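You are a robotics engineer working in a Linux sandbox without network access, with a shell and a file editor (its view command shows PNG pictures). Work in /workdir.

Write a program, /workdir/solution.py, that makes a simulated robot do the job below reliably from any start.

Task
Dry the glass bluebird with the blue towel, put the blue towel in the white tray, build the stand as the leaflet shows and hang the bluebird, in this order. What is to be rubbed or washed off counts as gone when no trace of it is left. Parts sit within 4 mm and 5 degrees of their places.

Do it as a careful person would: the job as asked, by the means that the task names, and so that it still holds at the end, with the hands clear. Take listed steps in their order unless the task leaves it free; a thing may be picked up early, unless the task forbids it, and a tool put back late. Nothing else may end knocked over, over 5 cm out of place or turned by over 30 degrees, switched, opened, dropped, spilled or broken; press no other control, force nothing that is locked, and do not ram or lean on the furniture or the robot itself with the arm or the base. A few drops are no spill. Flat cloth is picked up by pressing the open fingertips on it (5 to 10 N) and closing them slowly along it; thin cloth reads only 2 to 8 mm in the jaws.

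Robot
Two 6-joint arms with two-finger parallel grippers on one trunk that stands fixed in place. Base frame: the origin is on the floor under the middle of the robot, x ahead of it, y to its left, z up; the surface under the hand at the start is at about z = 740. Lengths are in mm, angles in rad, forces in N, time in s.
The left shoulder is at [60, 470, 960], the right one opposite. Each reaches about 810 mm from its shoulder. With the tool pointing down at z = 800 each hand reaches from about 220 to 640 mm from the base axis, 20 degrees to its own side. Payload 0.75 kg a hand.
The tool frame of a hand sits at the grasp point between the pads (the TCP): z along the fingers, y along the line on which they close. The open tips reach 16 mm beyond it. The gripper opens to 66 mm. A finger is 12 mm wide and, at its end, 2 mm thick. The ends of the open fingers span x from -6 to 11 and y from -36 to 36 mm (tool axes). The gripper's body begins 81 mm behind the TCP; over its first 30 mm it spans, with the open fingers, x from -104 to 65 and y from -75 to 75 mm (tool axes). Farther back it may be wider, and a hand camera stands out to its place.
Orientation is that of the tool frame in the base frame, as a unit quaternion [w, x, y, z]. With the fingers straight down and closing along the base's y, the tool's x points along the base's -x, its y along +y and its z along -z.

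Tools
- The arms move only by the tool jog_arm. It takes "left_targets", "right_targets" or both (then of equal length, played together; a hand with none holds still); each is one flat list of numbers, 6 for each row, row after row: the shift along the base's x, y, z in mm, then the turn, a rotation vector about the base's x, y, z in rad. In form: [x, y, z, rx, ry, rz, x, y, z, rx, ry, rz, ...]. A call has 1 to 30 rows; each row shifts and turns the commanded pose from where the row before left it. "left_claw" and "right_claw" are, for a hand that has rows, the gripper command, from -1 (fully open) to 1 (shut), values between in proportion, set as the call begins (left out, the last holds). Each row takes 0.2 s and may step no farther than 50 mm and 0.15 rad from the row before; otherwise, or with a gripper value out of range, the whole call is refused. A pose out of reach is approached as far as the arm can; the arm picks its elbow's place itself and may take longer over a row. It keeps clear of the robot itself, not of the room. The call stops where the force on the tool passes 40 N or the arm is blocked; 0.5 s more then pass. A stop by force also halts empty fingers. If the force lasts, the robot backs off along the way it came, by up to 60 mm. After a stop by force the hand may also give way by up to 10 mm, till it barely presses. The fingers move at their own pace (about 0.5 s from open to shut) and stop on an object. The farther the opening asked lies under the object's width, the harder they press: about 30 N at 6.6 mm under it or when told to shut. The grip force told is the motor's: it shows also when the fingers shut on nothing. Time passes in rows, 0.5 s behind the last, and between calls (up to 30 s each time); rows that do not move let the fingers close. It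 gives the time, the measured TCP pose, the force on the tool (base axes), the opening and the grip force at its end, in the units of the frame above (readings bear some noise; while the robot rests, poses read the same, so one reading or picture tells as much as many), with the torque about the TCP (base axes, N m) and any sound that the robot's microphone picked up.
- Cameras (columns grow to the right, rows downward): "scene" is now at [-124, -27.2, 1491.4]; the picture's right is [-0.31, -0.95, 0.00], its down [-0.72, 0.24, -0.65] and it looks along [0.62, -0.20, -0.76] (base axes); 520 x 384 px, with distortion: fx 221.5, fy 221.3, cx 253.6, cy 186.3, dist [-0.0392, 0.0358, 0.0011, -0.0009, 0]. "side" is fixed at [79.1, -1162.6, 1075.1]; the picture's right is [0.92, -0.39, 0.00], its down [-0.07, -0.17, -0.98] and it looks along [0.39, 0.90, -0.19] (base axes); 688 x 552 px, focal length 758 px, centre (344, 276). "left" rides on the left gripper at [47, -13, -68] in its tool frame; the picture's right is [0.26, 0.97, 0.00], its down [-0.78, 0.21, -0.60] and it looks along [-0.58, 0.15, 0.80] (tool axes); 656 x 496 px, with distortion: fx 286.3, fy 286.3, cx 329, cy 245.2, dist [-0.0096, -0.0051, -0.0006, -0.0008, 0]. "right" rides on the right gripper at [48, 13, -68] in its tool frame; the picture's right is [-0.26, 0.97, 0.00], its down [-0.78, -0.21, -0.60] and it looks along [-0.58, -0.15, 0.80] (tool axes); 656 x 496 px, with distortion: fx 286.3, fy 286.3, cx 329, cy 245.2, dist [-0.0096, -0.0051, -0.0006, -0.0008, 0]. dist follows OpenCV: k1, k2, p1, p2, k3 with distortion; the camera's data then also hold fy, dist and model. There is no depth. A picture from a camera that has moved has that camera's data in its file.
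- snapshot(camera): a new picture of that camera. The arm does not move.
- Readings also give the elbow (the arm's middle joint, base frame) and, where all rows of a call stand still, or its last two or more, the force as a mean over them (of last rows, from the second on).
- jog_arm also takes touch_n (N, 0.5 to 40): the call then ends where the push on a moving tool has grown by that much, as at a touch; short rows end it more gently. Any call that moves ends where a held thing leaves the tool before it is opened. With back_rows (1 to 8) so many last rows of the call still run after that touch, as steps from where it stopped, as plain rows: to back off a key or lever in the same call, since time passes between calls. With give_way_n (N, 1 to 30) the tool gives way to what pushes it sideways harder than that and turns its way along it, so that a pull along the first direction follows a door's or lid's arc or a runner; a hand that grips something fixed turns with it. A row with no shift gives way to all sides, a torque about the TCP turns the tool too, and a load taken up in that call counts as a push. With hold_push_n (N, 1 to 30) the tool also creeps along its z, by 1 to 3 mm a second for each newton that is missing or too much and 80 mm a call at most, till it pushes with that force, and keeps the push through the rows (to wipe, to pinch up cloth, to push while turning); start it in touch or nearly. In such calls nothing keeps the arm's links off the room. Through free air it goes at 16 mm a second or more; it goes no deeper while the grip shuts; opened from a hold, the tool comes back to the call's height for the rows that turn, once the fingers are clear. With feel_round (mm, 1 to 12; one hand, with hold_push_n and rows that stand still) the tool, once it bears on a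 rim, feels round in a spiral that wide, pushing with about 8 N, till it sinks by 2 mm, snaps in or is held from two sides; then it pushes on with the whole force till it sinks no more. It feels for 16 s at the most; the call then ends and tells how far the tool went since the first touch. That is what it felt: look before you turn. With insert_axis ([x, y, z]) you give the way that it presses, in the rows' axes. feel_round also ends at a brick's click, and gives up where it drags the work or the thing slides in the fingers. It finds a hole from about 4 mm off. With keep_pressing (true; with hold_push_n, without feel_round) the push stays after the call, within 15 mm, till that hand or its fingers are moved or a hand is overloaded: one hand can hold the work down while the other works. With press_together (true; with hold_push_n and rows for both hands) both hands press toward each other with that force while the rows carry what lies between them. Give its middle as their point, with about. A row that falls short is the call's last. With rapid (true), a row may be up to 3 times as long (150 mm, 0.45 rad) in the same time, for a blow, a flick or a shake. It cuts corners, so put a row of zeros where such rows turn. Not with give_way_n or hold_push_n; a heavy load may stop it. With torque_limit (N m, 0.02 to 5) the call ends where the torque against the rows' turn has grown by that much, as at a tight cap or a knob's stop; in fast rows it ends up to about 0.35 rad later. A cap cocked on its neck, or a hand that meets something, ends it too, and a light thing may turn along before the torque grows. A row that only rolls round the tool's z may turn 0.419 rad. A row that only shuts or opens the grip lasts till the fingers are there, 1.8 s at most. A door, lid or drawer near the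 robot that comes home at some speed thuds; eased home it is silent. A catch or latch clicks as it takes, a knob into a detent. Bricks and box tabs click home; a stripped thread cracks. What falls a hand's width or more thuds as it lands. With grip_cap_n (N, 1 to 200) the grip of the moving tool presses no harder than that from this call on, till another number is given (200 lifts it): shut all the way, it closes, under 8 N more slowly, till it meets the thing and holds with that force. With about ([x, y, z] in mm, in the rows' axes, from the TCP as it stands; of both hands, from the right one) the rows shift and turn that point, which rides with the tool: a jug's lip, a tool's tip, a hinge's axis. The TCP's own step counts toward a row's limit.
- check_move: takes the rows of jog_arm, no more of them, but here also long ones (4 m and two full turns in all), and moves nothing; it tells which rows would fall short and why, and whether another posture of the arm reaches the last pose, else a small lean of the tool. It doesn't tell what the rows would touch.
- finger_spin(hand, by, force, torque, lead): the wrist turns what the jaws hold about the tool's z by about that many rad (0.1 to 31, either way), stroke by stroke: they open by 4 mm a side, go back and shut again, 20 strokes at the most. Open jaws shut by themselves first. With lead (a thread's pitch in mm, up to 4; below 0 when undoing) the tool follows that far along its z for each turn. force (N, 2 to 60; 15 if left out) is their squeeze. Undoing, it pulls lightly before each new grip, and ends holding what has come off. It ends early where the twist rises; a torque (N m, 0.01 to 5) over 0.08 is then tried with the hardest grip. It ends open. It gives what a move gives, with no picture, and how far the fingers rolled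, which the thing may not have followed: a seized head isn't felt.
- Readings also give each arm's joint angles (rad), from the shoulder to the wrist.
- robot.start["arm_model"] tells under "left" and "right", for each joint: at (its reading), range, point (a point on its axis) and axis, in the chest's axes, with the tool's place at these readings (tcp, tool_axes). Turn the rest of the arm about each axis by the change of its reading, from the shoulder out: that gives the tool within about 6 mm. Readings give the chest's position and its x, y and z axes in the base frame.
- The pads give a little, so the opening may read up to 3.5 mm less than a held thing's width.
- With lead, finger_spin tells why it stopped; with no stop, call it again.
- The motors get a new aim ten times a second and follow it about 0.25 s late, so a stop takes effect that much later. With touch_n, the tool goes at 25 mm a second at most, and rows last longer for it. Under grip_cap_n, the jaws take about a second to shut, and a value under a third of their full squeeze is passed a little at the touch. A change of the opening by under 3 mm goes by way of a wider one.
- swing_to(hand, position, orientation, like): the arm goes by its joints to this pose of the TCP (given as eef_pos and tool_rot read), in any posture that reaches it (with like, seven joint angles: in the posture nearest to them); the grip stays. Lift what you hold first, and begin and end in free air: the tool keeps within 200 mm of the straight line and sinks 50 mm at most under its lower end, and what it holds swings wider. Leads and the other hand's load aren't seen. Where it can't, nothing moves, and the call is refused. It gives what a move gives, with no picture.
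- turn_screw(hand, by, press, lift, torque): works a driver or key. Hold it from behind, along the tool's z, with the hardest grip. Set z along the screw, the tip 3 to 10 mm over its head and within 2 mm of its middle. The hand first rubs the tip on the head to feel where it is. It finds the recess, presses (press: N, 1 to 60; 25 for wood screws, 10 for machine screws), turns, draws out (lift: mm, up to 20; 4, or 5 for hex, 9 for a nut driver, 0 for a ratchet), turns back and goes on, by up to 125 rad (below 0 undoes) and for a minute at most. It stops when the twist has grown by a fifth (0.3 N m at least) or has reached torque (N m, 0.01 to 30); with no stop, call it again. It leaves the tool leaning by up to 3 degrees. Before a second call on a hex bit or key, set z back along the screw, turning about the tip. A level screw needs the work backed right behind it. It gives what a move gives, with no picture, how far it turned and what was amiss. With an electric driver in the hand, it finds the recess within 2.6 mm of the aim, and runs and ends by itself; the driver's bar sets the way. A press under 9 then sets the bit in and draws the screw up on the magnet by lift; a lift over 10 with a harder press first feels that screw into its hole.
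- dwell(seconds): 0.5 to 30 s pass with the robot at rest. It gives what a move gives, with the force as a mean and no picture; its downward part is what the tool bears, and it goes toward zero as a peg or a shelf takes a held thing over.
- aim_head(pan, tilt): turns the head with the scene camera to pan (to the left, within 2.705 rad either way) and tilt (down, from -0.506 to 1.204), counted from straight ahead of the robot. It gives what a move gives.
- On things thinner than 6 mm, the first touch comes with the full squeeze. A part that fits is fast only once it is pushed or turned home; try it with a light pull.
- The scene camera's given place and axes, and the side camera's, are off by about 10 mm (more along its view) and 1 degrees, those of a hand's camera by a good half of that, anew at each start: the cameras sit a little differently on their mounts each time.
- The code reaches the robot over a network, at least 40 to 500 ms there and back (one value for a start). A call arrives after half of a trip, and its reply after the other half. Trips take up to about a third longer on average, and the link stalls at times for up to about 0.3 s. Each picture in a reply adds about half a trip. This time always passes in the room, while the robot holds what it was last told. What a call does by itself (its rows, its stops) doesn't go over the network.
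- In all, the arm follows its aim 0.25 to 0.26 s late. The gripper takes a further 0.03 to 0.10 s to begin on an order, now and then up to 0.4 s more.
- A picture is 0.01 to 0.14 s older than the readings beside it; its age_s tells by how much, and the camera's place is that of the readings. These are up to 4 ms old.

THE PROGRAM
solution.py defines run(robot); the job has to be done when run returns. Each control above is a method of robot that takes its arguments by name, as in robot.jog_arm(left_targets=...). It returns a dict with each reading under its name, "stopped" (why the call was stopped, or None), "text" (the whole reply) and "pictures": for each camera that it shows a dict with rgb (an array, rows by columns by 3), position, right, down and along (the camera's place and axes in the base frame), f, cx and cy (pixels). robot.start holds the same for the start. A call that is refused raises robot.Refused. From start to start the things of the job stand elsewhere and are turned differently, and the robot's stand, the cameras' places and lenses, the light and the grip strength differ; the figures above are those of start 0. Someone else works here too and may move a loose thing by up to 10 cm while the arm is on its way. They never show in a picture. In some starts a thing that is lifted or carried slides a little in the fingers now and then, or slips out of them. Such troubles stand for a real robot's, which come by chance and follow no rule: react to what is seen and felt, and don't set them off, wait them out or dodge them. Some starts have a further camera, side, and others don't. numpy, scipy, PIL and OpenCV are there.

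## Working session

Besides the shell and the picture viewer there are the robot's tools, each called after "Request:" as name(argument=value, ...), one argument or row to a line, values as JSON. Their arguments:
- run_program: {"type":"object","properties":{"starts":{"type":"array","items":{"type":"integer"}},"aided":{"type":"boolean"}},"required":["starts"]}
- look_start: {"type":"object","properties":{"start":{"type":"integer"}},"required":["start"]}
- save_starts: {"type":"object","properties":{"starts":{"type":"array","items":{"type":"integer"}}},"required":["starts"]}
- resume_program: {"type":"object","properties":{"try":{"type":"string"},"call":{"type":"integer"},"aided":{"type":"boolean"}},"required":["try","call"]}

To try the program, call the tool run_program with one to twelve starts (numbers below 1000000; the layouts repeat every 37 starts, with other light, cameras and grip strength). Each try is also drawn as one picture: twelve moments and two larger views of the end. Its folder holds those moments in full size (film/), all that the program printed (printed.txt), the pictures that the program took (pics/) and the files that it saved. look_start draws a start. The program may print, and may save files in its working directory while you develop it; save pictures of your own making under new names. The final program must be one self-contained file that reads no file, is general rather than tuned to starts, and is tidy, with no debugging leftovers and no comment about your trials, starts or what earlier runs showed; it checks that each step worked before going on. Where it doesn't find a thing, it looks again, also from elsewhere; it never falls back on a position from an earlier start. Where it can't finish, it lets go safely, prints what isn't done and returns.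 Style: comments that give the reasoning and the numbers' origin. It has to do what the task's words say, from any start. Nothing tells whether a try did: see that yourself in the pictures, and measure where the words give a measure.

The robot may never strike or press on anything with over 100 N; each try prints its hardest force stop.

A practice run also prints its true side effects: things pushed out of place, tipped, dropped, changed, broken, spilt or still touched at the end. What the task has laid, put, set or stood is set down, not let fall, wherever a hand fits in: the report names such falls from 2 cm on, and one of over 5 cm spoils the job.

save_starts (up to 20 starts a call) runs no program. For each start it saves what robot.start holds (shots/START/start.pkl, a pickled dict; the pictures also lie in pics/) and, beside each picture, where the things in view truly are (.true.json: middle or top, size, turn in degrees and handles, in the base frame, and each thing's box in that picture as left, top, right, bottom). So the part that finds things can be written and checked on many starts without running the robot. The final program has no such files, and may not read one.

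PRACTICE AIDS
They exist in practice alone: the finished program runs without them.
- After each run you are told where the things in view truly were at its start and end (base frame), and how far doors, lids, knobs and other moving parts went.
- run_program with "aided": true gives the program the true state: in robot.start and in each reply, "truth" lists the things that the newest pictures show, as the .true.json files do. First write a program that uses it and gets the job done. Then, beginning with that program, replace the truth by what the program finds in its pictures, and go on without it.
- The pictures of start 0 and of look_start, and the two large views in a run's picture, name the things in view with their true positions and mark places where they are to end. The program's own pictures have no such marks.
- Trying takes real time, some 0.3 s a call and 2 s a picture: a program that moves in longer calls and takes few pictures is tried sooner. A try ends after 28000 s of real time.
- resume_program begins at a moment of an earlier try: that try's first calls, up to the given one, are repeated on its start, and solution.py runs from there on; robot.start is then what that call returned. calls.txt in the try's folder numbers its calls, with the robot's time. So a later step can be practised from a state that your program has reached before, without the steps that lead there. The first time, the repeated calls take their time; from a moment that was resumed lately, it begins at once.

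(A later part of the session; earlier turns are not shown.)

```bash
cd /workdir && cat src/g_rig.py src/e_belief.py
```

```text
# ----------------------------------------------------------------------------------------------
# The robot as a whole: what stands in its way, and looking
# ----------------------------------------------------------------------------------------------
HOME = {"left": pose((300, 400, 1050), tool_axes(0, 0)), "right": pose((300, -560, 1050), tool_axes(0, 0))}
ROOM = {"table": Box((150, -1500, 600), (1200, 900, TABLE)), "platform": Box((-400, -700, 600), (185, 700, 835))}
# Until the table has been surveyed, anything as tall as an upright may stand on it, and a leaflet at its back.
UNSEEN = {"unseen": Box((200, -1500, 600), (1200, 900, TABLE + 215)), "unseen back": Box((590, -1500, 600), (1200, 900, TABLE + 275))}
# Overlapping patches that cover each arm's part of the table, from the middle outward.
ZONES = {"right": [(530, -20), (460, -250), (640, -330), (520, -470)], "left": [(530, 0), (440, 190), (640, 20)]}
# What a thing may lie on or against; these must not mask it in a search.
PARTNERS = {"bird": ("block",), "holder": RODS, "upright": ("holder", "bar"), "bar": ("hook",), "hook": ("bar", "holder"),
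            "towel": ("base", "bird", "block", "bar", "holder", "hook")}
# The share of its edges that tells a thing from a chance fit, where that is more than usual: the bird's
# panes lie so close together that two thirds of them may fit at a wrong place.
SURE = {"bird": 0.72, "hook": 0.55}


def patch(centre, half_x, half_y):
    return grid((-half_x, 0, half_x), (-half_y, 0, half_y), 0) + centre


def fresh_lines(views, centre, novelty=1.0, rise=1.0, front=np.zeros(3)):
    """Rates lines of sight: they should have that rise (1: from straight above), go toward front
    and differ from those of the views."""
    used = [unit(view.camera[:3, 3] - centre) for view in views]

    def worth(lines):
        apart = np.min([np.linalg.norm(unit(lines) - u, axis=1) for u in used] + [np.full(len(lines), 0.7)], 0)
        return novelty * apart - (2 if rise == 1 else 4) * np.abs(unit(lines)[:, 2] - rise) + 3 * unit(lines) @ front
    return worth


class Rig:
    def __init__(self, robot):
        self.robot, self.last = robot, robot.start
        self.rng, self.belief, self.touching = np.random.default_rng(1), Belief(), False
        self.room, self.lost, self.strayed, self.kept, self.cloth = dict(ROOM), set(), set(), 0, None
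        self.low, self.high = np.full(2, 1e4), np.full(2, -1e4)     # the bounds of the job's things and the bare table beside them
        self.arms = self.left, self.right = Arm(self, "left"), Arm(self, "right")

    def call(self, name, **arguments):
        self.last = getattr(self.robot, name)(**arguments)
        for arm in self.arms:
            q = inverse(arm.side, arm.reading())
            if np.isfinite(q).all():
                self.belief.move_arm(arm.side, q)
        return self.last

    def lose(self, name):
        """The thing is not where it was. Its old place only tells where to begin to look."""
        if self.belief.parent[name]:
            self.belief.attach(name, None)
        self.lost.add(name)
        self.strayed.add(name)

    def check_grips(self):
        for arm in self.arms:
            if arm.held and arm.opening < arm.least_gap:
                name, arm.held = arm.held, None
                self.lose(name)
                raise Trouble("the %s slipped out of the %s hand" % (name, arm.side))

    def things(self):
        return [name for name in self.belief.value if name.split()[-1] in KINDS and kind_of(name).solids and name not in self.lost]

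    def obstacles(self, ignore=()):
        boxes = [box for name, box in self.room.items() if name not in ignore]
        if "unseen" not in self.room:       # other people's things lie to the right of the job's, and a leaflet stands behind them
            boxes += [Box((150, -1500, 600), (1200, self.low[1] - 25, TABLE + 22)), Box((590, -1500, 600), (1200, self.low[1] - 110, TABLE + 275))]
        for name in self.things():
            if name not in ignore and name not in (self.left.held, self.right.held):
                boxes += [box.moved(self.belief[name]) for box in kind_of(name).solids]
        return boxes

    def gap(self, name, other):
        return clearance(moved_balls(self.belief[name], kind_of(name).balls), [box.moved(self.belief[other]) for box in kind_of(other).solids])

    @contextlib.contextmanager
    def reserving(self, placed):
        """Counts things as if they stood at these places too; placed holds (name, pose)."""
        before = self.room
        self.room = {**before, **{(len(before), k, j): box.moved(T) for k, (name, T) in enumerate(placed) for j, box in enumerate(kind_of(name).solids)}}
        try:
            yield
        finally:
            self.room = before

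    @contextlib.contextmanager
    def without(self, *names):
        """Counts things as if they had been taken away."""
        before, self.lost = self.lost, self.lost | set(names)
        try:
            yield
        finally:
            self.lost = before

    def park(self, arm):
        if arm.miss(HOME[arm.side]) > 30 and not any(arm.travel(HOME[arm.side], margin) for margin in (25, 12, 5)):
            raise Trouble("the %s arm has no free way back" % arm.side)

    def viewpoints(self, arm, points, distance, worth, through, margin):
        """Tool poses, best first, from which the hand's camera has the points in free sight, from
        not much farther than distance. worth rates the lines from the points to the camera;
        through names the things that the points belong to."""
        n, mount, lens = 6000, self.belief.value[arm.side + " camera"], arm.lens
        lens.hidden = finger_mask(lens, mount, arm.opening)
        # Draw the tool's axes about the outward direction, and the spot in the picture.
        out = points.mean(0) - SHOULDER[arm.side]
        R = tool_axes(np.arctan2(out[1], out[0]) + self.rng.normal(size=n) * 0.9, self.rng.uniform(-0.3, 1.9, n), self.rng.uniform(-2.9, 2.9, n))
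        spot = self.rng.uniform((-0.55, -0.6, 1), (0.55, 0.4, 1), (n, 3))
        far = distance * np.exp(self.rng.uniform(0, 0.8, n))
        sight = (R @ (unit(spot) @ mount[:3, :3].T)[..., None])[..., 0] * far[:, None]
        T = pose(points.mean(0) - sight - R @ mount[:3, 3], R)
        q = inverse(arm.side, T)
        keep = (joint_room(q) > 0.06) & (sight[:, 2] < 0.25 * far)
        T, q, sight, far = T[keep], q[keep], sight[keep], far[keep]
        cameras = T @ mount
        eyes = cameras[:, None, :3, 3]
        pixels = lens.pixel((points - eyes) @ cameras[:, :3, :3], np.eye(4))
        seen = np.all([lens.sees(pixels + d) for d in ((25, 0), (-25, 0), (0, 25), (0, -25))], 0)
        seen &= ~balls_block(arm.other.balls(arm.other.posture, load=False), points, eyes)
        for name in set(self.things()) - set(through):
            for box in kind_of(name).solids:
                seen &= box.moved(self.belief[name]).entry(points, eyes - points) > 1
        score = 4 * seen.mean(1) - np.log(far / distance) - 0.12 * np.linalg.norm(q - arm.posture, axis=1) + worth(-sight)
        best = [k for k in np.argsort(-score)[:600] if seen[k].any()]
        for k in range(0, len(best), 50):
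            yield from T[best[k:k + 50]][arm.room(q[best[k:k + 50]]) > margin]

    def view(self, arm, points, distance, worth, through, margin=22.0):
        for T in itertools.islice(self.viewpoints(arm, points, distance, worth, through, margin), 0, 60, 12):
            if arm.travel(T, margin):
                return arm.look()
        return None

    def keep(self, view):
        """Gives a view its own camera pose in the belief, so that it serves after the arm has moved
        on. The last ten are kept."""
        name, self.kept = "view %d" % (self.kept % 10), self.kept + 1
        self.belief.put(name, np.eye(4), np.zeros(6), view.name)
        self.belief.attach(name, None)
        view.name, view.number = name, self.kept
        return view

    def overview(self, points, distance, earlier=(), novelty=1.0, rise=1.0, front=np.zeros(3)):
        """A kept view of the points by the nearer free arm, in a list that is empty if there is none."""
        centre = points.mean(0)
        for arm in sorted((a for a in self.arms if not a.held), key=lambda a: norm(centre + 200 * front - SHOULDER[a.side])):
            if not arm.other.held and norm(arm.other.tool[:2, 3] - centre[:2]) < 380:
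                self.park(arm.other)
            arm.jaws(66)
            view = self.view(arm, points, distance, fresh_lines(earlier, centre, novelty, rise, front), set(self.things()) - {"leaflet"}, 25)
            if view is not None:
                return [self.keep(view)]
        return []

    def edge_fit(self, views, name, tries=2, found=None):
        return self.belief.fit(views, [name], [other for other in self.things() if other != name], tries, self.rng, found)

    def trusted(self, fit, share=0.5):
        """Corrects the belief by a fit if enough of the edges were where they should be."""
        good = bool(fit.count >= 12 and fit.share > share and fit.surprise < 40)
        if good:
            self.belief.accept(fit)
        return good

    def match(self, view, name, tries=2):
        return self.trusted(self.edge_fit([view], name, tries))

    def sights(self, views, name):
        masks = set(self.things()) - {name, *PARTNERS.get(name.split()[-1], ())}
        for view in views:
            view.camera = self.belief[view.name]
        return [Sight(view, [box.moved(self.belief[other]) for other in masks for box in kind_of(other).covers]) for view in views]

    def note(self, name):
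        self.lost.discard(name)
        if name != "leaflet":
            corners = at(self.belief[name], kind_of(name).corners)[:, :2]
            self.low, self.high = np.minimum(self.low, corners.min(0)), np.maximum(self.high, corners.max(0))

    def adopt(self, views, name, guesses, share, count=0):
        """Starts the thing anew at whichever guess its edges bear out best, if any. A guess is a
        pose, its spread and a handicap; at least count edge points must be in sight."""
        before, best = self.belief.state(), None
        for T, spread, handicap in guesses:
            self.belief.put(name, T, spread)
            fit = self.edge_fit(views, name, 8 if handicap else 4, None if handicap else T)
            if best is None or fit.score - handicap * fit.count > best[0]:
                best = fit.score - handicap * fit.count, fit, self.belief.state()
        self.belief.restore(best[2])
        if best[1].count < count or not self.trusted(best[1], share):
            self.belief.restore(before)
            return False
        self.note(name)
        return True

    def spot(self, views, name, whole=True):
        """Finds a thing in views of the whole or of a part of it, also where someone has moved it;
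        tells whether it did."""
        known, kind = name in self.things(), kind_of(name)
        stay = self.edge_fit(views, name, 4) if known else None
        enough = SURE.get(name, 0.55 if whole else 0.45)       # from close by, one edge lost in a shadow weighs much
        if name == "hook" or (known and self.belief.parent[name]):      # a search in one view cannot tell their poses
            return known and self.trusted(stay, enough)
        if name in self.lost and name in SEATS:
            return len(views) > 1 and self.spot_fallen(views, name)
        if not known:
            return self.spot_anew(views, name, None)
        corners, stick = at(self.belief[name], kind.corners), name in ("bar", *RODS)
        if not (stick and corners[:, 2].mean() > TABLE + 12) and self.spot_anew(views, name, stay):
            return True
        # Only its holes tell which way up the bar is, and only its two ends which way an upright lies.
        if stick and whole and stay.share < 0.9:
            spread = np.maximum(self.belief.doubt(name), lying(10, 0.1))
            if self.adopt(views, name, [(self.belief[name] @ twin, spread, 0) for twin in kind.twins], max(0.6, stay.share + 0.06)):
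                return True
        return self.trusted(stay, enough)

    def spot_anew(self, views, name, stay):
        """Searches for a thing that lies flat. A new place has to fit clearly better than the old one, whose fit is stay."""
        kind, sights, looks = kind_of(name), self.sights(views, name), LOOKS[name.split()[-1]]
        rests = kind.rests if name != "bird" else np.concatenate([[pose(BLOCK_TOP * EZ)] * 2, kind.rests])
        found, value = search(sights, looks, rests, self.rng)
        if value <= 0.72 or (stay and likeness(sights, looks, self.belief[name][None])[0] > value - 0.06):
            return False
        share = max(SURE.get(name, 0.6), stay.share + 0.1) if stay else 0.6
        if stay and self.trusted(self.edge_fit(views, name, 2, found), share):       # it was the arm that was off
            return True
        return self.adopt(views, name, [(found @ twin, lying(40, 0.2), 0) for twin in kind.twins], share)

    def spot_fallen(self, views, name):
        """A thing that fell may lie on another or lean on it, which takes two views to tell. That has
        to explain the edges clearly better than lying flat on the table does."""
        kind, sights, guesses = kind_of(name), self.sights(views, name), []
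        raised = np.concatenate([shifted(kind.rests, height * EZ) for height in (10, SLAB_TOP, 32, BLOCK_TOP)])
        for rests, spread, handicap in ((kind.rests, lying(40, 0.2), 0), (raised, loose(8, 0.15), 0.1)):
            found, value = search(sights, LOOKS[name.split()[-1]], rests, self.rng)
            guesses += [(found @ twin, spread, handicap) for twin in kind.twins if value > 0.5]
        return bool(guesses) and self.adopt(views, name, guesses, 0.62, 70)

    def spot_towel(self, views):
        """The towel's frame has y along its longer side."""
        self.cloth = find_towel(self.sights(views, "towel"))
        if self.cloth is None:
            return False
        middle, (width, length), angle = cv2.minAreaRect(self.cloth[:, :2].astype(np.float32))
        found = flat(*(self.cloth[:, :2].mean(0) + middle) / 2, np.radians(angle + 90 * (width > length)))
        self.belief.put("towel", shifted(found, (self.support(found[:3, 3], "towel") - TABLE) * EZ), lying(5, 0.1))
        self.note("towel")
        return True

    def support(self, point, name):
        """The height of what the open fingertips would meet about that point."""
        above = ring(point, 30, 8) * (1, 1, 0) + (TABLE + 70) * EZ
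        return TABLE + 70 - min(box.entry(above, 0 * above - EZ).min() for box in self.obstacles((name, *RODS)))

    def spot_hook(self, views):
        """Brass lumps in the views are looked at from near by, till one proves to be the hook. Three
        quarters of its outline may fit a wrong pose, so a poor fit counts only after many views."""
        sights, tried = self.sights(views, "hook"), [np.zeros(3)]
< truncated lines 264-324 >
...if self.seated(name):
                            return
                        self.lose(name)
            corners = at(last, kind_of(name).corners)
            centre, half = corners.mean(0), np.ptp(corners, axis=0) / 2
            below = vec(*centre[:2], TABLE)
            places.sort(key=lambda place: norm(place[0].mean(0) - below))
            places = [(patch(below, 150, 150), 330)] * 2 + places
            if name not in self.lost:
                places.insert(0, (patch(centre, half[0] + 10, half[1] + 10), 110 + 0.9 * norm(half)))
        views = []
        for k, (points, distance) in enumerate(places):
            views += self.overview(points, distance, views[-2:])
            views = [view for view in views[-4:] if view.number > self.kept - 10]
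            if views and self.find(views, name):
                return
            if k and name in self.things():
                self.lose(name)
        raise Trouble("the %s was not found" % name)

    def calibrate(self, arm):
        """The fingers in their own camera's picture tell where that camera really sits."""
        names, before, good = ["%s finger%+d" % (arm.side, s) for s in (-1, 1)], self.belief.state(), True
        for opening in (45, 66):
            arm.jaws(opening)
            view = arm.look()
            view.hidden[:] = False
            for s, name in zip((-1, 1), names):
                self.belief.put(name, pose((0, s * arm.opening / 2, 0)), loose(0.05, 0.0005), arm.side)
            good = good and self.trusted(self.belief.fit([view], names, (), 16, self.rng), 0.75)
        if not good:        # a dark background hides the dark fingers; a later view will serve
            self.belief.restore(before)
        return good

    def survey(self):
        """Both hands look over the table from above. The base is easy to tell in a single view, so
        it calibrates the arms; the other things are then sought in all the views together."""
        self.room.update(UNSEEN)
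        belief, calibrated, views = self.belief, set(), []
        wanted = ("base", "leaflet", "holder", "bird", "tray", "bar", "towel")
        for _ in range(3):
            earlier, views = views, []
            for arm in (self.left, self.right):
                self.park(arm.other)
                for x, y in ZONES[arm.side]:
                    points = patch(vec(x, y, TABLE), 130, 180)
                    view = self.view(arm, points, 380, fresh_lines(earlier + views, points.mean(0)), wanted, 25)
                    if view is not None:
                        if arm not in calibrated and self.calibrate(arm):
                            calibrated.add(arm)
                            view = arm.look()
                        self.spot([view], "base")
                        views.append(self.keep(view))
            for name in wanted:
                if name not in belief.value and self.find(views, name):
                    if name == "bird":
                        belief.put("block", flat(*belief[name][:2, 3], yaw_of(belief[name])), lying(2, 0.02))
                    for rod in RODS if name == "holder" else ():
                        belief.put(rod, *STORED[rod])
            if len(calibrated) == 2 and all(name in belief.value for name in wanted):
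                break
        else:
            raise Trouble("not found: " + (", ".join(name for name in wanted if name not in belief.value) or "the fingers in their cameras"))
        self.room = dict(ROOM)
        edge = bare_up_to(self.sights(views, "table"), self.low[0], self.low[1] - 25)
        if not self.spot_hook(views):
            self.locate("hook")
        self.low[1] = min(self.low[1], edge + 45)

# ----------------------------------------------------------------------------------------------
# What is known. One Kalman filter holds the errors of both arms and of the cameras' mounts along
# with the poses of the things, so every picture of a known thing also calibrates the arm.
# ----------------------------------------------------------------------------------------------
# An arm's error: six joint offsets, the shift (3) and lean (2) of its foot, the hand's sag and the
# shoulder's. The spreads cover the 2 to 6 degrees and few millimetres that the readings may be off.
ARM_ERROR = vec(0, -0.004, 0, 0, 0, 0, 0, 0, -2, 0, 0, -0.005, 0)
ARM_SPREAD = vec(0.025, 0.012, 0.012, 0.05, 0.025, 0.04, 3, 3, 3, 0.006, 0.006, 0.002, 0.004)
# What that leaves unexplained at one posture; it fades as the arm moves on.
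SLACK_SPREAD = vec(0.5, 0.5, 0.5, 0.003, 0.003, 0.003)
MOUNT_SPREAD = vec(6, 6, 6, 0.008, 0.008, 0.008)
# The part of one fit's error that more edge points would not average away.
FIT_FLOOR = vec(0.12, 0.12, 0.12, 0.0015, 0.0015, 0.0015)
FOUND_SPREAD = vec(3, 3, 3, 0.05, 0.05, 0.03)       # of a pose that a search gives
BLOOM = 0.35        # px by which blur may shift all edges of a thing outward or inward


def bent_arm(side, q, error):
    """The true tool pose for read joints q; q or error may be an array."""
    e = np.asarray(error, float)
    q = q + e[..., :6]
    q[..., 1] += e[..., 12] * np.sin(q[..., 1] + UPPER_KINK)
    T = forward(side, q)[0]
    lean = about(0, e[..., 9]) @ about(1, e[..., 10])
    p = (lean @ (T[..., :3, 3] - SHOULDER[side])[..., None])[..., 0] + SHOULDER[side] + e[..., 6:9]
    sag = e[..., 11:12] * np.cross(T[..., :3, 2] - 0.16 * T[..., :3, 0], -EZ)
    return pose(p, about(0, sag[..., 0]) @ about(1, sag[..., 1]) @ lean @ T[..., :3, :3])


class Belief:
    def __init__(self):
        self.value, self.slot, self.parent, self.joints = {}, {}, {}, {}
        self.P = np.zeros((0, 0))

    def put(self, name, value, spread, parent=None):
        """Sets a vector or a pose (in the parent's frame) anew. spread may be a covariance."""
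        cov = np.diag(np.square(spread)) if np.ndim(spread) == 1 else spread
        if name not in self.slot:
            self.slot[name] = slice(len(self.P), len(self.P) + len(cov))
            self.P = np.pad(self.P, (0, len(cov)))
        s = self.slot[name]
        self.P[s, :], self.P[:, s] = 0, 0
        self.P[s, s] = cov
        self.value[name], self.parent[name] = np.array(value, float), parent

    def attach(self, name, parent):
        """From now on the thing moves with parent (None: it stays put). What is known of it is kept."""
        J = self.jacobian(name) if parent is None else self.relative(name, parent)
        outer = np.eye(4) if parent is None else self[parent]
        change = np.eye(len(self.P))
        change[self.slot[name]] = np.kron(np.eye(2), outer[:3, :3].T) @ J
        self.value[name], self.parent[name], self.P = inv(outer) @ self[name], parent, change @ self.P @ change.T

    def loosen(self, name, spread):
        s = self.slot[name]
        self.P[s, s] += np.diag(np.square(spread)) if np.ndim(spread) == 1 else spread

    def doubt(self, name):
        return np.sqrt(np.diag(self.P)[self.slot[name]])

    def move_arm(self, side, q):
        way = norm((q - self.joints.get(side, q)) * vec(1, 1, 1, 0.5, 0.5, 0.3))
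        self.joints[side] = q
        if way > 1e-4:
            keep, s = np.exp(-0.05 - way / 0.4), self.slot[side + " slack"]
            self.value[side + " slack"] = keep * self.value[side + " slack"]
            self.P[s, :] *= keep
            self.P[:, s] *= keep
            self.P[s, s] += np.diag(SLACK_SPREAD ** 2) * (1 - keep ** 2)

    def tool_at(self, side, q, value=None):
        value = value or self.value
        T, slack = bent_arm(side, q, value[side]), value[side + " slack"]
        return pose(T[..., :3, 3] + slack[:3], turn(slack[3:]) @ T[..., :3, :3])

    def __getitem__(self, name):
        return self.frame(name, self.value)

    def frame(self, name, value):
        if name in SHOULDER:
            return self.tool_at(name, self.joints[name], value)
        return value[name] if self.parent[name] is None else self.frame(self.parent[name], value) @ value[name]

    def jacobian(self, name):
        """How a frame is nudged (base axes, about its origin) by a change of the state."""
        J = np.zeros((6, len(self.P)))
        if name in SHOULDER:
            steps = np.vstack([0 * ARM_SPREAD, np.diag(0.01 * ARM_SPREAD)])
            T = bent_arm(name, self.joints[name], self.value[name] + steps)
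            d = np.c_[T[1:, :3, 3] - T[0, :3, 3], turn_of(T[1:, :3, :3] @ T[0, :3, :3].T)]
            J[:, self.slot[name]] = d.T / (0.01 * ARM_SPREAD)
            J[:, self.slot[name + " slack"]] = np.eye(6)
        elif self.parent[name] is None:
            J[:, self.slot[name]] = np.eye(6)
        else:
            outer = self[self.parent[name]]
            J = carried_to(self.jacobian(self.parent[name]), self[name][:3, 3] - outer[:3, 3])
            J[:, self.slot[name]] += np.kron(np.eye(2), outer[:3, :3])
        return J

    def relative(self, name, other):
        """How name is nudged as seen from other."""
        return self.jacobian(name) - carried_to(self.jacobian(other), self[name][:3, 3] - self[other][:3, 3])

    def between(self, name, point, other):
        """The covariance (base axes) of a point of one thing as seen from another."""
        J = carried_to(self.relative(name, other), self[name][:3, :3] @ point)[:3]
        return J @ self.P @ J.T

    def changed(self, step):
        return {name: nudged(v, step[self.slot[name]]) if v.ndim == 2 else v + step[self.slot[name]]
                for name, v in self.value.items()}

    def measure(self, H, miss, spread):
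        """Takes in that H @ (change of the state) should be miss."""
        H = np.atleast_2d(H)
        gain = self.P @ H.T @ np.linalg.inv(H @ self.P @ H.T + np.diag(np.square(np.atleast_1d(spread))))
        self.value = self.changed(gain @ np.atleast_1d(miss))
        self.P -= gain @ H @ self.P
        self.P = (self.P + self.P.T) / 2

    def fit(self, views, names, blockers=(), tries=1, rng=None, found=None):
        """Fits the named things' outlines to the views, from the present guess (or from where a
        search has found the first thing) and from tries - 1 draws about it. Returns the best Fit;
        nothing changes until it is accepted."""
        pairs = [(view, k) for view in views for k in range(len(names))]
        H = np.vstack([self.relative(names[k], view.name) for view, k in pairs])
        first, P, best = np.zeros(len(self.P)), self.P, None
        if found is not None:
            gain = P @ H[:6].T @ np.linalg.inv(H[:6] @ P @ H[:6].T + np.diag(FOUND_SPREAD ** 2))
            first, P = gain @ gap_between(self[names[0]], found), P - gain @ H[:6] @ P
        for attempt in range(tries):
            start = first
            if attempt:
                w, v = np.linalg.eigh(P)
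                start = first + 1.2 * v @ (np.sqrt(np.maximum(w, 0)) * rng.normal(size=len(w)))
            fit = Fit(self, pairs, list(names) + list(blockers), H, start, H @ P @ H.T)
            if best is None or fit.score > best.score:
                best = fit
            if best.share > 0.9 and best.surprise < 12:
                break
        return best

    def state(self):
        return dict(self.value), dict(self.slot), dict(self.parent), self.P.copy()

    def restore(self, state):
        self.value, self.slot, self.parent, self.P = dict(state[0]), dict(state[1]), dict(state[2]), state[3].copy()

    def accept(self, fit):
        self.value = self.changed(fit.step)
        self.P -= fit.gain @ fit.H @ self.P
        self.P = (self.P + self.P.T) / 2


class Fit:
    """An iterated Kalman update on edge points, sought within an ever smaller reach."""

    def __init__(self, belief, pairs, names, H, step, doubt):
        self.H, self.step, self.gain = H, step, np.zeros(H.T.shape)
        self.count = self.matched = 0
        self.share, self.surprise, self.score, self.parts = 0.0, 0.0, -1e9, {}
        PH = belief.P @ H.T
        S, size = H @ PH, len(H)
        reach = None
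        while True:
            value = belief.changed(self.step)
            things = [(kind_of(n).edges, belief.frame(n, value)) for n in names]
            seen = []
            for i, (view, k) in enumerate(pairs):
                camera, T = belief.frame(view.name, value), things[k][1]
                rows = visible_outline(view, camera, things, k)
                if len(rows) > 3:
                    seen.append((slice(6 * i, 6 * i + 6), view, camera, T, rows, names[k]))
            if not seen:
                return
            if reach is None:           # begin as wide as the outline may be off
                wide = [np.sqrt(np.mean(np.sum((G @ doubt[s, s]) * G, 1))) for s, view, camera, T, rows, _ in seen
                        for G in [self.slopes(view, camera, T, rows, n) for n in np.eye(2)]]
                reach = float(np.clip(3 * max(wide), 4, 24))
            terms = []
            for s, view, camera, T, rows, name in seen:
                edge, normal, strength = find_edges(view, camera, T, rows, reach)
                miss = ((edge - view.pixel(at(T, rows[:, :3]), camera)) * normal).sum(1)
                terms.append((s, self.slopes(view, camera, T, rows, normal), miss, np.clip(strength / 0.04 - 0.25, 0, 1), name))
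            now = after = H @ self.step
            for scale in (1.0, 0.5, 0.3, 0.25):
                N, pull = np.zeros((size, size)), np.zeros(size)
                for s, G, miss, trust, _ in terms:
                    w = trust / (1 + ((miss - G @ (after - now)[s]) / (scale * reach)) ** 2) ** 2 / (0.3 + 0.25 * reach) ** 2
                    GW = (G - w @ G / (w.sum() + BLOOM ** -2)).T * w       # a bloom of the whole outline tells nothing
                    soften = np.linalg.inv(np.eye(6) + GW @ G * FIT_FLOOR ** 2)
                    N[s, s], pull[s] = soften @ GW @ G, soften @ GW @ (miss + G @ now[s])
                damp = np.linalg.inv(np.eye(size) + N @ S)
                after = S @ damp @ pull
            self.step, self.gain = PH @ damp @ pull, PH @ damp @ N
            if reach == 2:
                break
            reach = max(2, reach * 0.72)
        self.surprise = float(after @ damp @ pull)       # chi-square of the change
        for s, G, miss, trust, name in terms:
            good = int(((trust > 0.3) & (np.abs(miss - G @ (after - now)[s]) < 1.4)).sum())
            self.parts[name] = np.add(self.parts.get(name, 0), (good, len(miss)))
        self.matched, self.count = np.sum(list(self.parts.values()), 0)
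        self.share = self.matched / self.count
        self.score = self.matched - 0.5 * (self.count - self.matched) - 0.3 * self.surprise

    @staticmethod
    def slopes(view, camera, T, rows, normal):
        """Pixels along the normals for each nudge of the thing."""
        points = at(T, rows[:, :3])
        here = view.pixel(points, camera)
        g = np.stack([((view.pixel(points + 0.05 * e, camera) - here) * normal).sum(1) for e in np.eye(3)], 1) / 0.05
        return np.hstack([g, np.cross(points - T[:3, 3], g)])
```

```bash
cd /workdir && cat src/c_vision.py src/d_models.py
```

```text
# ----------------------------------------------------------------------------------------------
# Pictures
# ----------------------------------------------------------------------------------------------
class View:
    """One picture, with the camera's lens and its place as told."""

    def __init__(self, picture):
        self.rgb = np.asarray(picture["rgb"], np.float32)
        (self.height, self.width), self.ceiling = self.rgb.shape[:2], 255.0
        self.focal = vec(picture["f"], picture.get("fy", picture["f"]))
        self.middle = vec(picture["cx"], picture["cy"])
        self.lens = np.asarray(picture.get("dist", np.zeros(5)), float)
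        axes = np.column_stack([picture["right"], picture["down"], picture["along"]])
        self.told = pose(picture["position"], Rotation.from_matrix(axes).as_matrix())
        self.camera = self.told
        self.hidden = np.zeros(self.rgb.shape[:2], bool)    # by the camera's own fingers
        self.arms = np.zeros((0, 4))                        # balls of the robot that may stand in the way

    def bent(self, n):
        k1, k2, p1, p2, k3 = self.lens
        x, y = n[..., 0], n[..., 1]
        r = np.minimum(x * x + y * y, 3.0)                  # past the picture's corners the model folds back
        g = 1 + r * (k1 + r * (k2 + r * k3))
        return np.stack([x * g + 2 * p1 * x * y + p2 * (r + 2 * x * x), y * g + p1 * (r + 2 * y * y) + 2 * p2 * x * y], -1)

    def pixel(self, points, camera=None):
        camera = self.camera if camera is None else camera
        d = (np.asarray(points, float) - camera[:3, 3]) @ camera[:3, :3]
        return self.middle + self.focal * self.bent(np.clip(d[..., :2] / np.maximum(d[..., 2:], 1e-3), -20, 20))

    def ray(self, pixels):
        want = (np.asarray(pixels, float) - self.middle) / self.focal
        n = want.copy()
        for _ in range(5):
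            n += want - self.bent(n)
        return unit(np.concatenate([n, np.ones(n.shape[:-1] + (1,))], -1) @ self.camera[:3, :3].T)

    def on_level(self, pixels, z):
        d, eye = self.ray(pixels), self.camera[:3, 3]
        return eye + d * ((z - eye[2]) / np.minimum(d[..., 2:], -1e-3))

    def sees(self, pixels, border=3):
        u, v = pixels[..., 0], pixels[..., 1]
        inside = (u > border) & (u < self.width - 1 - border) & (v > border) & (v < self.height - 1 - border)
        return inside & ~self.hidden[np.clip(v, 0, self.height - 1).astype(int), np.clip(u, 0, self.width - 1).astype(int)]

    def table_colour(self):
        """The commonest colour in front of the robot: from the median, by ever narrower means."""
        spots = np.mgrid[260:760:8, -650:250:8, TABLE:TABLE + 1].reshape(3, -1).T
        pixels = self.pixel(spots)
        colours = np.log(self.sample(pixels[self.sees(pixels)]) + 1.0)
        best = np.median(colours, 0)
        for width in (0.3, 0.2, 0.15, 0.1, 0.1):
            d = colours - best
            shade = d.mean(1, keepdims=True)
            best = best + np.average(d, 0, 1e-9 + np.exp(-((d - 0.8 * shade) ** 2).sum(1) / width ** 2 * 8))
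        return np.exp(best)

    def balance(self, grey):
        """Divides by the table's colour, so that the table reads 1, 1, 1. Cutting all channels where
        the first one overflows keeps a blinding white neutral."""
        self.ceiling = np.min(255 / grey)
        self.rgb = np.minimum(self.rgb / grey, self.ceiling).astype(np.float32)

    def colours(self):
        """For each pixel how far (0 to 1) it belongs to each class. Oak and brass are both warm;
        green lies about halfway from blue to red in oak and three quarters of the way in brass."""
        r, g, b = np.moveaxis(cv2.GaussianBlur(self.rgb, (0, 0), 0.6), -1, 0)
        light, warm = (r + g + b) / 3, ramp((r - b) / (r + 0.1), 0.22, 0.42)
        blue = ramp((b - r) / (b + 0.1), 0.25, 0.42) * ramp((b - g) / (b + 0.1), 0.08, 0.18)
        # Paper and tray are about 1.4 times as bright as the table beside them, unless the picture overflows.
        top = np.percentile(light[::4, ::4], 99)
        full = min(np.clip(0.97 * light.max(), 1.1, max(1.3, 0.8 * top)), 0.985 * self.ceiling)
        white = ramp(light, min(max(1.03, 0.66 * top), full - 0.05), full) * (1 - warm) * (1 - blue)
        grey = ramp(np.ptp([r, g, b], axis=0) / (light + 0.1), 0.25, 0.15)
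        return {"warm": warm, "brass": warm * ramp((g - b) / np.maximum(r - b, 0.01), 0.58, 0.67) * ramp(r, 0.25, 0.4),
                "blue": blue * ramp(b, 0.6, 0.8), "navy": blue * ramp(g, 0.7, 0.5),
                "dark": ramp(light, 0.66, 0.46) * (1 - warm), "white": white, "bare": grey * ramp(light, 0.5, 0.65) * ramp(light, 1.35, 1.2)}

    def sample(self, pixels, image=None):
        image = self.rgb if image is None else image
        flat_ = pixels.reshape(-1, pixels.shape[-2], 2).astype(np.float32)
        out = cv2.remap(image, flat_[..., 0], flat_[..., 1], cv2.INTER_LINEAR, borderMode=cv2.BORDER_REPLICATE)
        return out.reshape(pixels.shape[:-1] + image.shape[2:])


# ----------------------------------------------------------------------------------------------
# Models and their fit to pictures. A model is a list of shapes in the thing's own frame. Each
# shape gives the points of its outline as seen from an eye, and says which lines of sight it
# blocks. An outline point carries its way out of the shape and a contrast: the weights of red,
# green and blue that are higher inside than outside.
# ----------------------------------------------------------------------------------------------
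WARM = vec(0.6, 0.4, -1.0)          # brass or oak against anything grey, however bright
DARK = vec(-0.33, -0.33, -0.33)     # slate against the table
BRIGHT = -DARK
GLOW = vec(0.9, 0.7, -0.6)          # a lit brass or oak face against slate or shade
HOLE = vec(-1.0, -0.8, 0.0)         # a hole in brass or oak
YELLOW = vec(-0.8, 2.2, -1.4)       # brass against oak as well as against grey
BLUE = vec(-1.2, 0.0, 0.9)          # dark blue glass against its lead
TEAL = vec(-1.2, 0.6, 0.6)


def outline(points, tangents, outward, contrast):
    points = np.asarray(points, float)
    return np.hstack([points] + [np.broadcast_to(a, points.shape) for a in (tangents, outward, contrast)])


def spaced(a, b, step):
    n = max(int(norm(b - a) / step), 2)
    return a + (b - a) * ((np.arange(n) + 0.5) / n)[:, None]


class Prism:
    """A rectangle (x0, x1, y0, y1, z) swept to another. skip names the faces (axis, end) whose
    edges do not count, such as the one on the table, which contact shadow blurs. With rounding the
    shape is that much larger all round."""

    def __init__(self, lower, upper, contrast, step=4.0, skip=(), rounding=0.0):
        self.rounding = rounding
        c = np.array([[[(r[i], r[2 + j], r[4]) for r in (lower, upper)] for j in (0, 1)] for i in (0, 1)], float)
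        self.normals, self.offsets, self.edges = np.zeros((3, 2, 3)), np.zeros((3, 2)), []
        for axis, end in np.ndindex(3, 2):
            face = c.take(end, axis)
            n = unit(np.cross(face[1, 1] - face[0, 0], face[0, 1] - face[1, 0]))
            n *= np.sign(n @ (face.mean((0, 1)) - c.mean((0, 1, 2))))
            self.normals[axis, end], self.offsets[axis, end] = n, n @ face[0, 0]
        for k, a, b in np.ndindex(3, 2, 2) if contrast is not None else ():
            one, two = ((k + 1) % 3, a), ((k + 2) % 3, b)
            if one not in skip and two not in skip:
                p, q = np.transpose(c, (one[0], two[0], k, 3))[a, b]
                way = unit(self.normals[one] + self.normals[two])
                self.edges.append((one, two, outline(spaced(p, q, step), unit(q - p), way, contrast)))
        self.corners = c.reshape(-1, 3)

    def outline(self, eye):
        facing = self.normals @ eye > self.offsets
        parts = [rows.copy() for one, two, rows in self.edges if facing[one] != facing[two]]
        for rows in parts if self.rounding else ():
            way = unit(np.cross(rows[0, 3:6], eye - rows[0, :3]))
            rows[:, :3] += self.rounding * way * np.sign(way @ rows[0, 6:9])
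        return parts

    def blocks(self, points, eye):
        normals = self.normals.reshape(6, 3)
        depth, rate = self.offsets.ravel() + 0.55 * self.rounding - 0.3 - points @ normals.T, (eye - points) @ normals.T
        t = depth / np.where(np.abs(rate) < 1e-9, 1e-9, rate)
        return np.where(rate < 0, t, 0).max(1).clip(0) < np.where(rate >= 0, t, 1).min(1).clip(None, 1)


def cuboid(low, high, contrast, step=4.0, skip=(), rounding=0.0):
    (x0, y0, z0), (x1, y1, z1) = np.add(low, rounding), np.subtract(high, rounding)
    return Prism((x0, x1, y0, y1, z0), (x0, x1, y0, y1, z1), contrast, step, skip, rounding)


class Cylinder:
    """From a to b; with tip it tapers to that radius. With rim, the edge of its end at b counts."""

    def __init__(self, a, b, radius, contrast, step=4.0, tip=None, rim=False):
        self.a, self.b = np.asarray(a, float), np.asarray(b, float)
        self.radii, self.rim = (radius, radius if tip is None else tip), rim
        self.radius, self.contrast, self.step, self.axis = min(self.radii), contrast, step, unit(self.b - self.a)

    def outline(self, eye):
        along, length = (eye - self.a) @ self.axis, norm(self.b - self.a)
        across = eye - self.a - along * self.axis
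        c = (self.radii[0] + (self.radii[1] - self.radii[0]) * along / length) / max(norm(across), 1e-6)
        if abs(c) >= 1 or self.contrast is None:
            return []
        u = unit(across)
        v, parts = np.cross(self.axis, u), []
        for w in (c * u + s * np.sqrt(1 - c * c) * v for s in (-1, 1)):
            p, q = self.a + self.radii[0] * w, self.b + self.radii[1] * w
            parts.append(outline(spaced(p, q, self.step), unit(q - p), w, self.contrast))
        if self.rim:
            turns = vec(-1.1, -0.8, -0.3, 0.3, 0.8, 1.1)[:, None]
            w = np.cos(turns) * (-u if along > length else u) + np.sin(turns) * v
            parts.append(outline(self.b + self.radii[1] * w, np.cross(self.axis, w), unit(w + self.axis), self.contrast))
        return parts

    def blocks(self, points, eye):
        d, o = eye - points, points - self.a
        da, oa = d @ self.axis, o @ self.axis
        dr, orr = d - da[:, None] * self.axis, o - oa[:, None] * self.axis
        a, b = (dr * dr).sum(1) + 1e-9, (dr * orr).sum(1)
        root = b * b - a * ((orr * orr).sum(1) - (self.radius - 0.3) ** 2)
        s = np.sqrt(np.maximum(root, 0))
        da = np.where(np.abs(da) < 1e-9, 1e-9, da)
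        caps = np.array([0.3 - oa, norm(self.b - self.a) - 0.3 - oa]) / da
        return (root > 0) & (np.maximum(np.maximum((-b - s) / a, caps.min(0)), 0)
                             < np.minimum(np.minimum((-b + s) / a, caps.max(0)), 1))


class Mark:
    """A closed line (counter-clockwise about its normal) on a flat face."""

    def __init__(self, corners, normal, contrast, step=2.0):
        corners, self.normal = np.asarray(corners, float), np.asarray(normal, float)
        parts = []
        for a, b in zip(corners, np.roll(corners, -1, 0)):
            points = spaced(a, b, step) if norm(b - a) > 1.5 * step else [(a + b) / 2]
            parts.append(outline(points, unit(b - a), np.cross(unit(b - a), self.normal), contrast))
        self.rows = np.vstack(parts)

    def outline(self, eye):
        return [self.rows] if unit(eye - self.rows[0, :3]) @ self.normal > 0.15 else []

    def blocks(self, points, eye):
        return np.zeros(len(points), bool)


def circle(centre, radius, contrast, up=1, n=20):
    a = up * np.arange(n) * 2 * np.pi / n
    ring = np.c_[np.cos(a), np.sin(a), 0 * a] * radius / np.cos(np.pi / n)
    return Mark(np.asarray(centre, float) + ring, up * EZ, contrast, step=99)


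def rectangle(centre, half_x, half_y, contrast, step=2.0, up=1):
    corners = np.array([(-1, -1, 0), (1, -1, 0), (1, 1, 0), (-1, 1, 0)][::up]) * (half_x, half_y, 0)
    return Mark(np.asarray(centre, float) + corners, up * EZ, contrast, step)


def visible_outline(view, camera, things, k):
    """The outline points of things[k] that the camera sees; things is a list of (model, pose)."""
    model, T = things[k]
    eye = camera[:3, 3]
    rows = [r for shape in model for r in shape.outline(at(inv(T), eye))]
    if not rows:
        return np.zeros((0, 12))
    rows = np.vstack(rows)
    world = at(T, rows[:, :3])
    pixels = view.pixel(world, camera)
    # Points that crowd along a foreshortened edge all tell the same; one in 2.5 px is kept.
    keep = np.diff(np.cumsum(np.linalg.norm(np.diff(pixels, axis=0, prepend=1e4), axis=1)) // 2.5, prepend=-1) > 0
    keep &= view.sees(pixels) & ((world - eye) @ camera[:3, 2] > 20) & ~balls_block(view.arms, world, eye)
    for other, U in things:
        back = inv(U)
        for shape in other:
            keep &= ~shape.blocks(at(back, world), at(back, eye))
    return rows[keep]


def find_edges(view, camera, T, rows, reach):
    """For each outline point the best edge within reach units across it: its pixel, the outline's
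    normal there (units to a pixel) and the edge's strength. A unit is 0.8 px and 0.25 mm together."""
    p = view.pixel(at(T, rows[:, :3]), camera)
    t = unit(view.pixel(at(T, rows[:, :3] + 0.1 * rows[:, 3:6]), camera) - p)
    n = np.c_[t[:, 1], -t[:, 0]]
    out = view.pixel(at(T, rows[:, :3] + 0.1 * rows[:, 6:9]), camera) - p
    size = 0.8 + 0.25 * view.focal[0] / np.linalg.norm(at(T, rows[:, :3]) - camera[:3, 3], axis=1)
    n *= np.where((n * out).sum(1) < 0, -size, size)[:, None]
    s = np.arange(-reach - 2, reach + 2.01, 0.5)
    line = p[:, None] + s[:, None] * n[:, None]
    colours = sum(view.sample(line + side * t[:, None]) for side in (-1.0, 0.0, 1.0)) / 3
    fall = -ndimage.gaussian_filter1d((colours * rows[:, None, 9:]).sum(-1), 1.6, axis=1, order=1) * 2
    fall *= view.sees(line, 1)
    peak = np.zeros(fall.shape, bool)
    peak[:, 3:-3] = ((fall[:, 1:-1] >= fall[:, :-2]) & (fall[:, 1:-1] > fall[:, 2:]))[:, 2:-2]
    worth = np.where(peak, np.sqrt(np.maximum(fall, 0)) * np.exp(-0.5 * (s / (0.8 * reach)) ** 2), 0)
    i, j = np.arange(len(p)), np.clip(worth.argmax(1), 1, len(s) - 2)
    a, b, c = fall[i, j - 1], fall[i, j], fall[i, j + 1]
    offset = s[j] + 0.25 * np.clip((a - c) / np.minimum(a - 2 * b + c, -1e-9), -1, 1)
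    return p + offset[:, None] * n, n / size[:, None] ** 2, np.where(worth.max(1) > 0, b, 0)



# ----------------------------------------------------------------------------------------------
# The things, measured in close pictures from the hands
# ----------------------------------------------------------------------------------------------
def finger_model(s):
    def across(a, b):
        return sorted((s * a, s * b))
    return [Prism((-13.8, 16.0, *across(3.5, 17.4), -20), (-1.15, 8.75, *across(0, 1.8), 16), DARK, 1.5, [(2, 0)])]


FINGERS = {s: finger_model(s) for s in (-1, 1)}
# The hump at a finger's root, as corners of its hull; it only serves to mask the picture.
FINGER_HUMP = np.array([(x, y, z) for x in (-18.5, 20.5) for y, z in ((4, -26), (19, -26), (29, -36), (33, -46), (28, -62), (4, -62))], float)


def finger_mask(view, mount, opening):
    mask = np.zeros((view.height, view.width), np.uint8)
    for s in (-1, 1):
        for corners in (FINGERS[s][0].corners, FINGER_HUMP * (1, s, 1)):
            hull = cv2.convexHull(view.pixel(corners + (0, s * opening / 2, 0), mount).astype(np.float32))
            cv2.fillConvexPoly(mask, np.round(hull).astype(np.int32), 1)
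    return cv2.dilate(mask, np.ones((7, 7), np.uint8)) > 0


# The base: origin under its middle, x along it, the name plate toward -y.
SLAB_TOP, SOCKET_TOP, SOCKET_X, SOCKET_RADIUS = 20.5, 34.0, 75.5, 9.7
BASE = [cuboid((-100, -45, 0), (100, 45, SLAB_TOP), DARK, 5.0, [(2, 0)]), rectangle((0, -31, SLAB_TOP + 0.3), 35.4, 9.25, GLOW, 3.0)]
for _x in (-SOCKET_X, SOCKET_X):
    BASE += [Cylinder((_x, 0, SLAB_TOP), (_x, 0, SOCKET_TOP), SOCKET_RADIUS, None),
             circle((_x, 0, SOCKET_TOP), SOCKET_RADIUS, GLOW), circle((_x, 0, SOCKET_TOP), 4.86, HOLE, n=12)]


# An upright: origin in its foot, z along it. Soft edges make brass look 0.3 mm thinner than it is.
ROD_LENGTH, ROD_SHOULDER = 206.0, 186.5
ROD = [Cylinder((0, 0, 30), (0, 0, 0), 4.4, YELLOW, 2.0, rim=True),
       Cylinder((0, 0, 30), (0, 0, ROD_SHOULDER), 4.4, YELLOW, 5.0, rim=True),
       Cylinder((0, 0, ROD_SHOULDER), (0, 0, 203.5), 2.55, YELLOW, 2.0),
       Cylinder((0, 0, 203.5), (0, 0, ROD_LENGTH), 2.55, YELLOW, 1.0, tip=1.2, rim=True)]

# Their holder: origin under the first hole, x along it. The third hole is empty.
HOLDER_TOP, HOLDER_FLOOR, HOLDER_HOLES = 36.5, 4.0, (0.0, 50.0)
HOLDER = [cuboid((-18.5, -15.7, 0), (125.5, 15.7, HOLDER_TOP), WARM, 5.0, [(2, 0)]), circle((106, 0, HOLDER_TOP), 3.7, HOLE, n=10)]

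# The bar: origin in its middle, x along it, the holes along z. It is the same either way up.
BAR_HALF = 8.0
BAR = [cuboid((-90.2, -7.7, -7.7), (90.2, 7.7, 7.7), WARM)]
for _up in (-1, 1):
    BAR += [circle((x, 0, _up * BAR_HALF), 3.3, HOLE, _up, 10) for x in (-SOCKET_X, SOCKET_X)]
    BAR += [rectangle((0, 0, _up * BAR_HALF), 3.3, 3.3, HOLE, 2.0, _up)]

# The hook: origin under the middle of its cube, the peg toward -z, the wire toward -y.
CUBE, PEG = 14.5, 19.3
WIRE = np.array([(0, -6.7, 6.2), (0, -20, 6.2), (0, -30.3, 1.4), (0, -42, 6.6)])
HOOK = [cuboid((-6.7, -6.7, 0), (6.7, 6.7, CUBE), YELLOW, 2.0, rounding=1.5),
        cuboid((-2.8, -2.8, 2.8 - PEG), (2.8, 2.8, 0), YELLOW, 2.0, [(2, 0), (2, 1)]),
        Prism((-1.6, 1.6, -1.6, 1.6, -PEG), (-2.8, 2.8, -2.8, 2.8, 2.8 - PEG), YELLOW, 1.5, [(2, 1)])]
HOOK += [Cylinder(a, b, 1.1, YELLOW, 2.0) for a, b in zip(WIRE, WIRE[1:])]

# The bird: origin under its middle as it lies, the ring toward +y, the beak toward +x. The panes
# were traced on a picture rectified to its face, each counter-clockwise.
BIRD_FACE, RING = 3.5, vec(-0.5, 75.0, 2.5)
PANES = [(BLUE, (-1.4, 65.2, -4.4, 57, -4.6, 43.7, -2.8, 37.9, 4, 27.2, 13.6, 23.4, 23.2, 14.7, 22, 22.8, 12.4, 38.6, 3.7, 48.8)),
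         (BLUE, (-52.7, 33.3, -51.5, 23.9, -44.4, 16.6, -28.2, 13.6, -15, 15.2, -17.4, 22.4, -29.9, 23.5, -41.2, 26.6)),
         (BLUE, (-44.2, 12.5, -42.3, 6.5, -35.6, 0.9, -24.3, -1.1, -2, 3, -13, 11.5, -25.7, 10.3)),
         (BLUE, (-14.2, 22.9, -7.9, 11.1, 0.7, 5.5, 7.3, 11.2, 19.4, 12.5, 11.7, 21.2, -1.2, 24.1)),
         (BLUE, (22.6, 8.8, 10.6, 9.1, 3.8, 3.8, 4.9, -3, 10.6, -10.2, 17.7, -3.5)),
         (BLUE, (-21.9, -5.1, -18, -9.3, -10.5, -11.6, 0.4, -6, 0.9, 0.9)),
         (BLUE, (-11.9, -14.9, -6, -18.8, 1.6, -16, 8.2, -11.5, 3.1, -7.9)),
         (BLUE, (-2.6, -31.4, -10, -41, -18.9, -57.9, -23.5, -71.7, -22.2, -80.3, -12.8, -74.8, -11.7, -55.8, -7.9, -48, -1.2, -41.8)),
         (BLUE, (-1.4, -44.9, -6, -50.7, -9.2, -59.5, -9.1, -74.4, -2.8, -74.4, 0.7, -70, -1, -62.7)),
         (BLUE, (33.9, 14.5, 38.7, 4.6, 46.2, 2.6, 44.9, 8, 39.8, 14)),
         (WARM, (30.9, 12.7, 25.6, 8.4, 23.4, -1.1, 16.5, -9.2, 25.2, -9, 32.4, -12.9, 35.7, -7.3, 41.4, -1.3, 36.2, 3)),
         (WARM, (2, -45.1, 2.6, -60.5, 8.3, -63.3, 16.3, -63.6, 24.2, -60.1, 30.3, -56.1, 16.4, -45.8)),
         (TEAL, (31.4, -25.2, 12.4, -38.4, 31.7, -52.9, 33.2, -44.3, 33.7, -29.8)),
         (BRIGHT, (-0.3, -27.6, 1.9, -36.4, 10.1, -35.2, 20.6, -29.7, 29.2, -21.2, 30.9, -15.1, 19, -11.5, 11.3, -13.1, 2.5, -20.1))]
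PANES = [(contrast, np.c_[np.reshape(xy, (-1, 2)), np.full(len(xy) // 2, BIRD_FACE)]) for contrast, xy in PANES]
BIRD = [Mark(corners, EZ, contrast, 4.0) for contrast, corners in PANES]
BIRD += [Mark(corners[::-1] - 2 * EZ, -EZ, contrast, 4.0) for contrast, corners in PANES]      # the same from behind

# The padded block that the bird lies on, in the bird's own axes.
BLOCK_TOP = 45.0
BLOCK = [cuboid((-39, -70, 0), (39, 56, BLOCK_TOP), None)]

# The tray: the outside of its rim, with corners of 15 mm radius.
TRAY_HALF, TRAY_TOP = vec(95.6, 83.0), 22.0
TRAY = [Mark([(*(np.sign(heading(a + np.pi / 4)[:2]) * (TRAY_HALF - 15) + 15 * heading(a + b)[:2]), TRAY_TOP)
              for a in np.arange(4) * np.pi / 2 for b in np.linspace(0, np.pi / 2, 4)], EZ, BRIGHT, 8.0)]

# The leaflet: a sheet of 420 x 300 mm that leans back; origin under its front edge, x along that.
LEAFLET_HALF, LEAFLET_TOP = 210.5, vec(0, 148, 267)
LEAFLET_SHEET = np.array([vec(-LEAFLET_HALF, 0, 4), vec(LEAFLET_HALF, 0, 4), LEAFLET_TOP + LEAFLET_HALF * EX, LEAFLET_TOP - LEAFLET_HALF * EX])
LEAFLET = [Mark(LEAFLET_SHEET, unit(np.cross(EX, LEAFLET_TOP)), BRIGHT, 14.0)]
```

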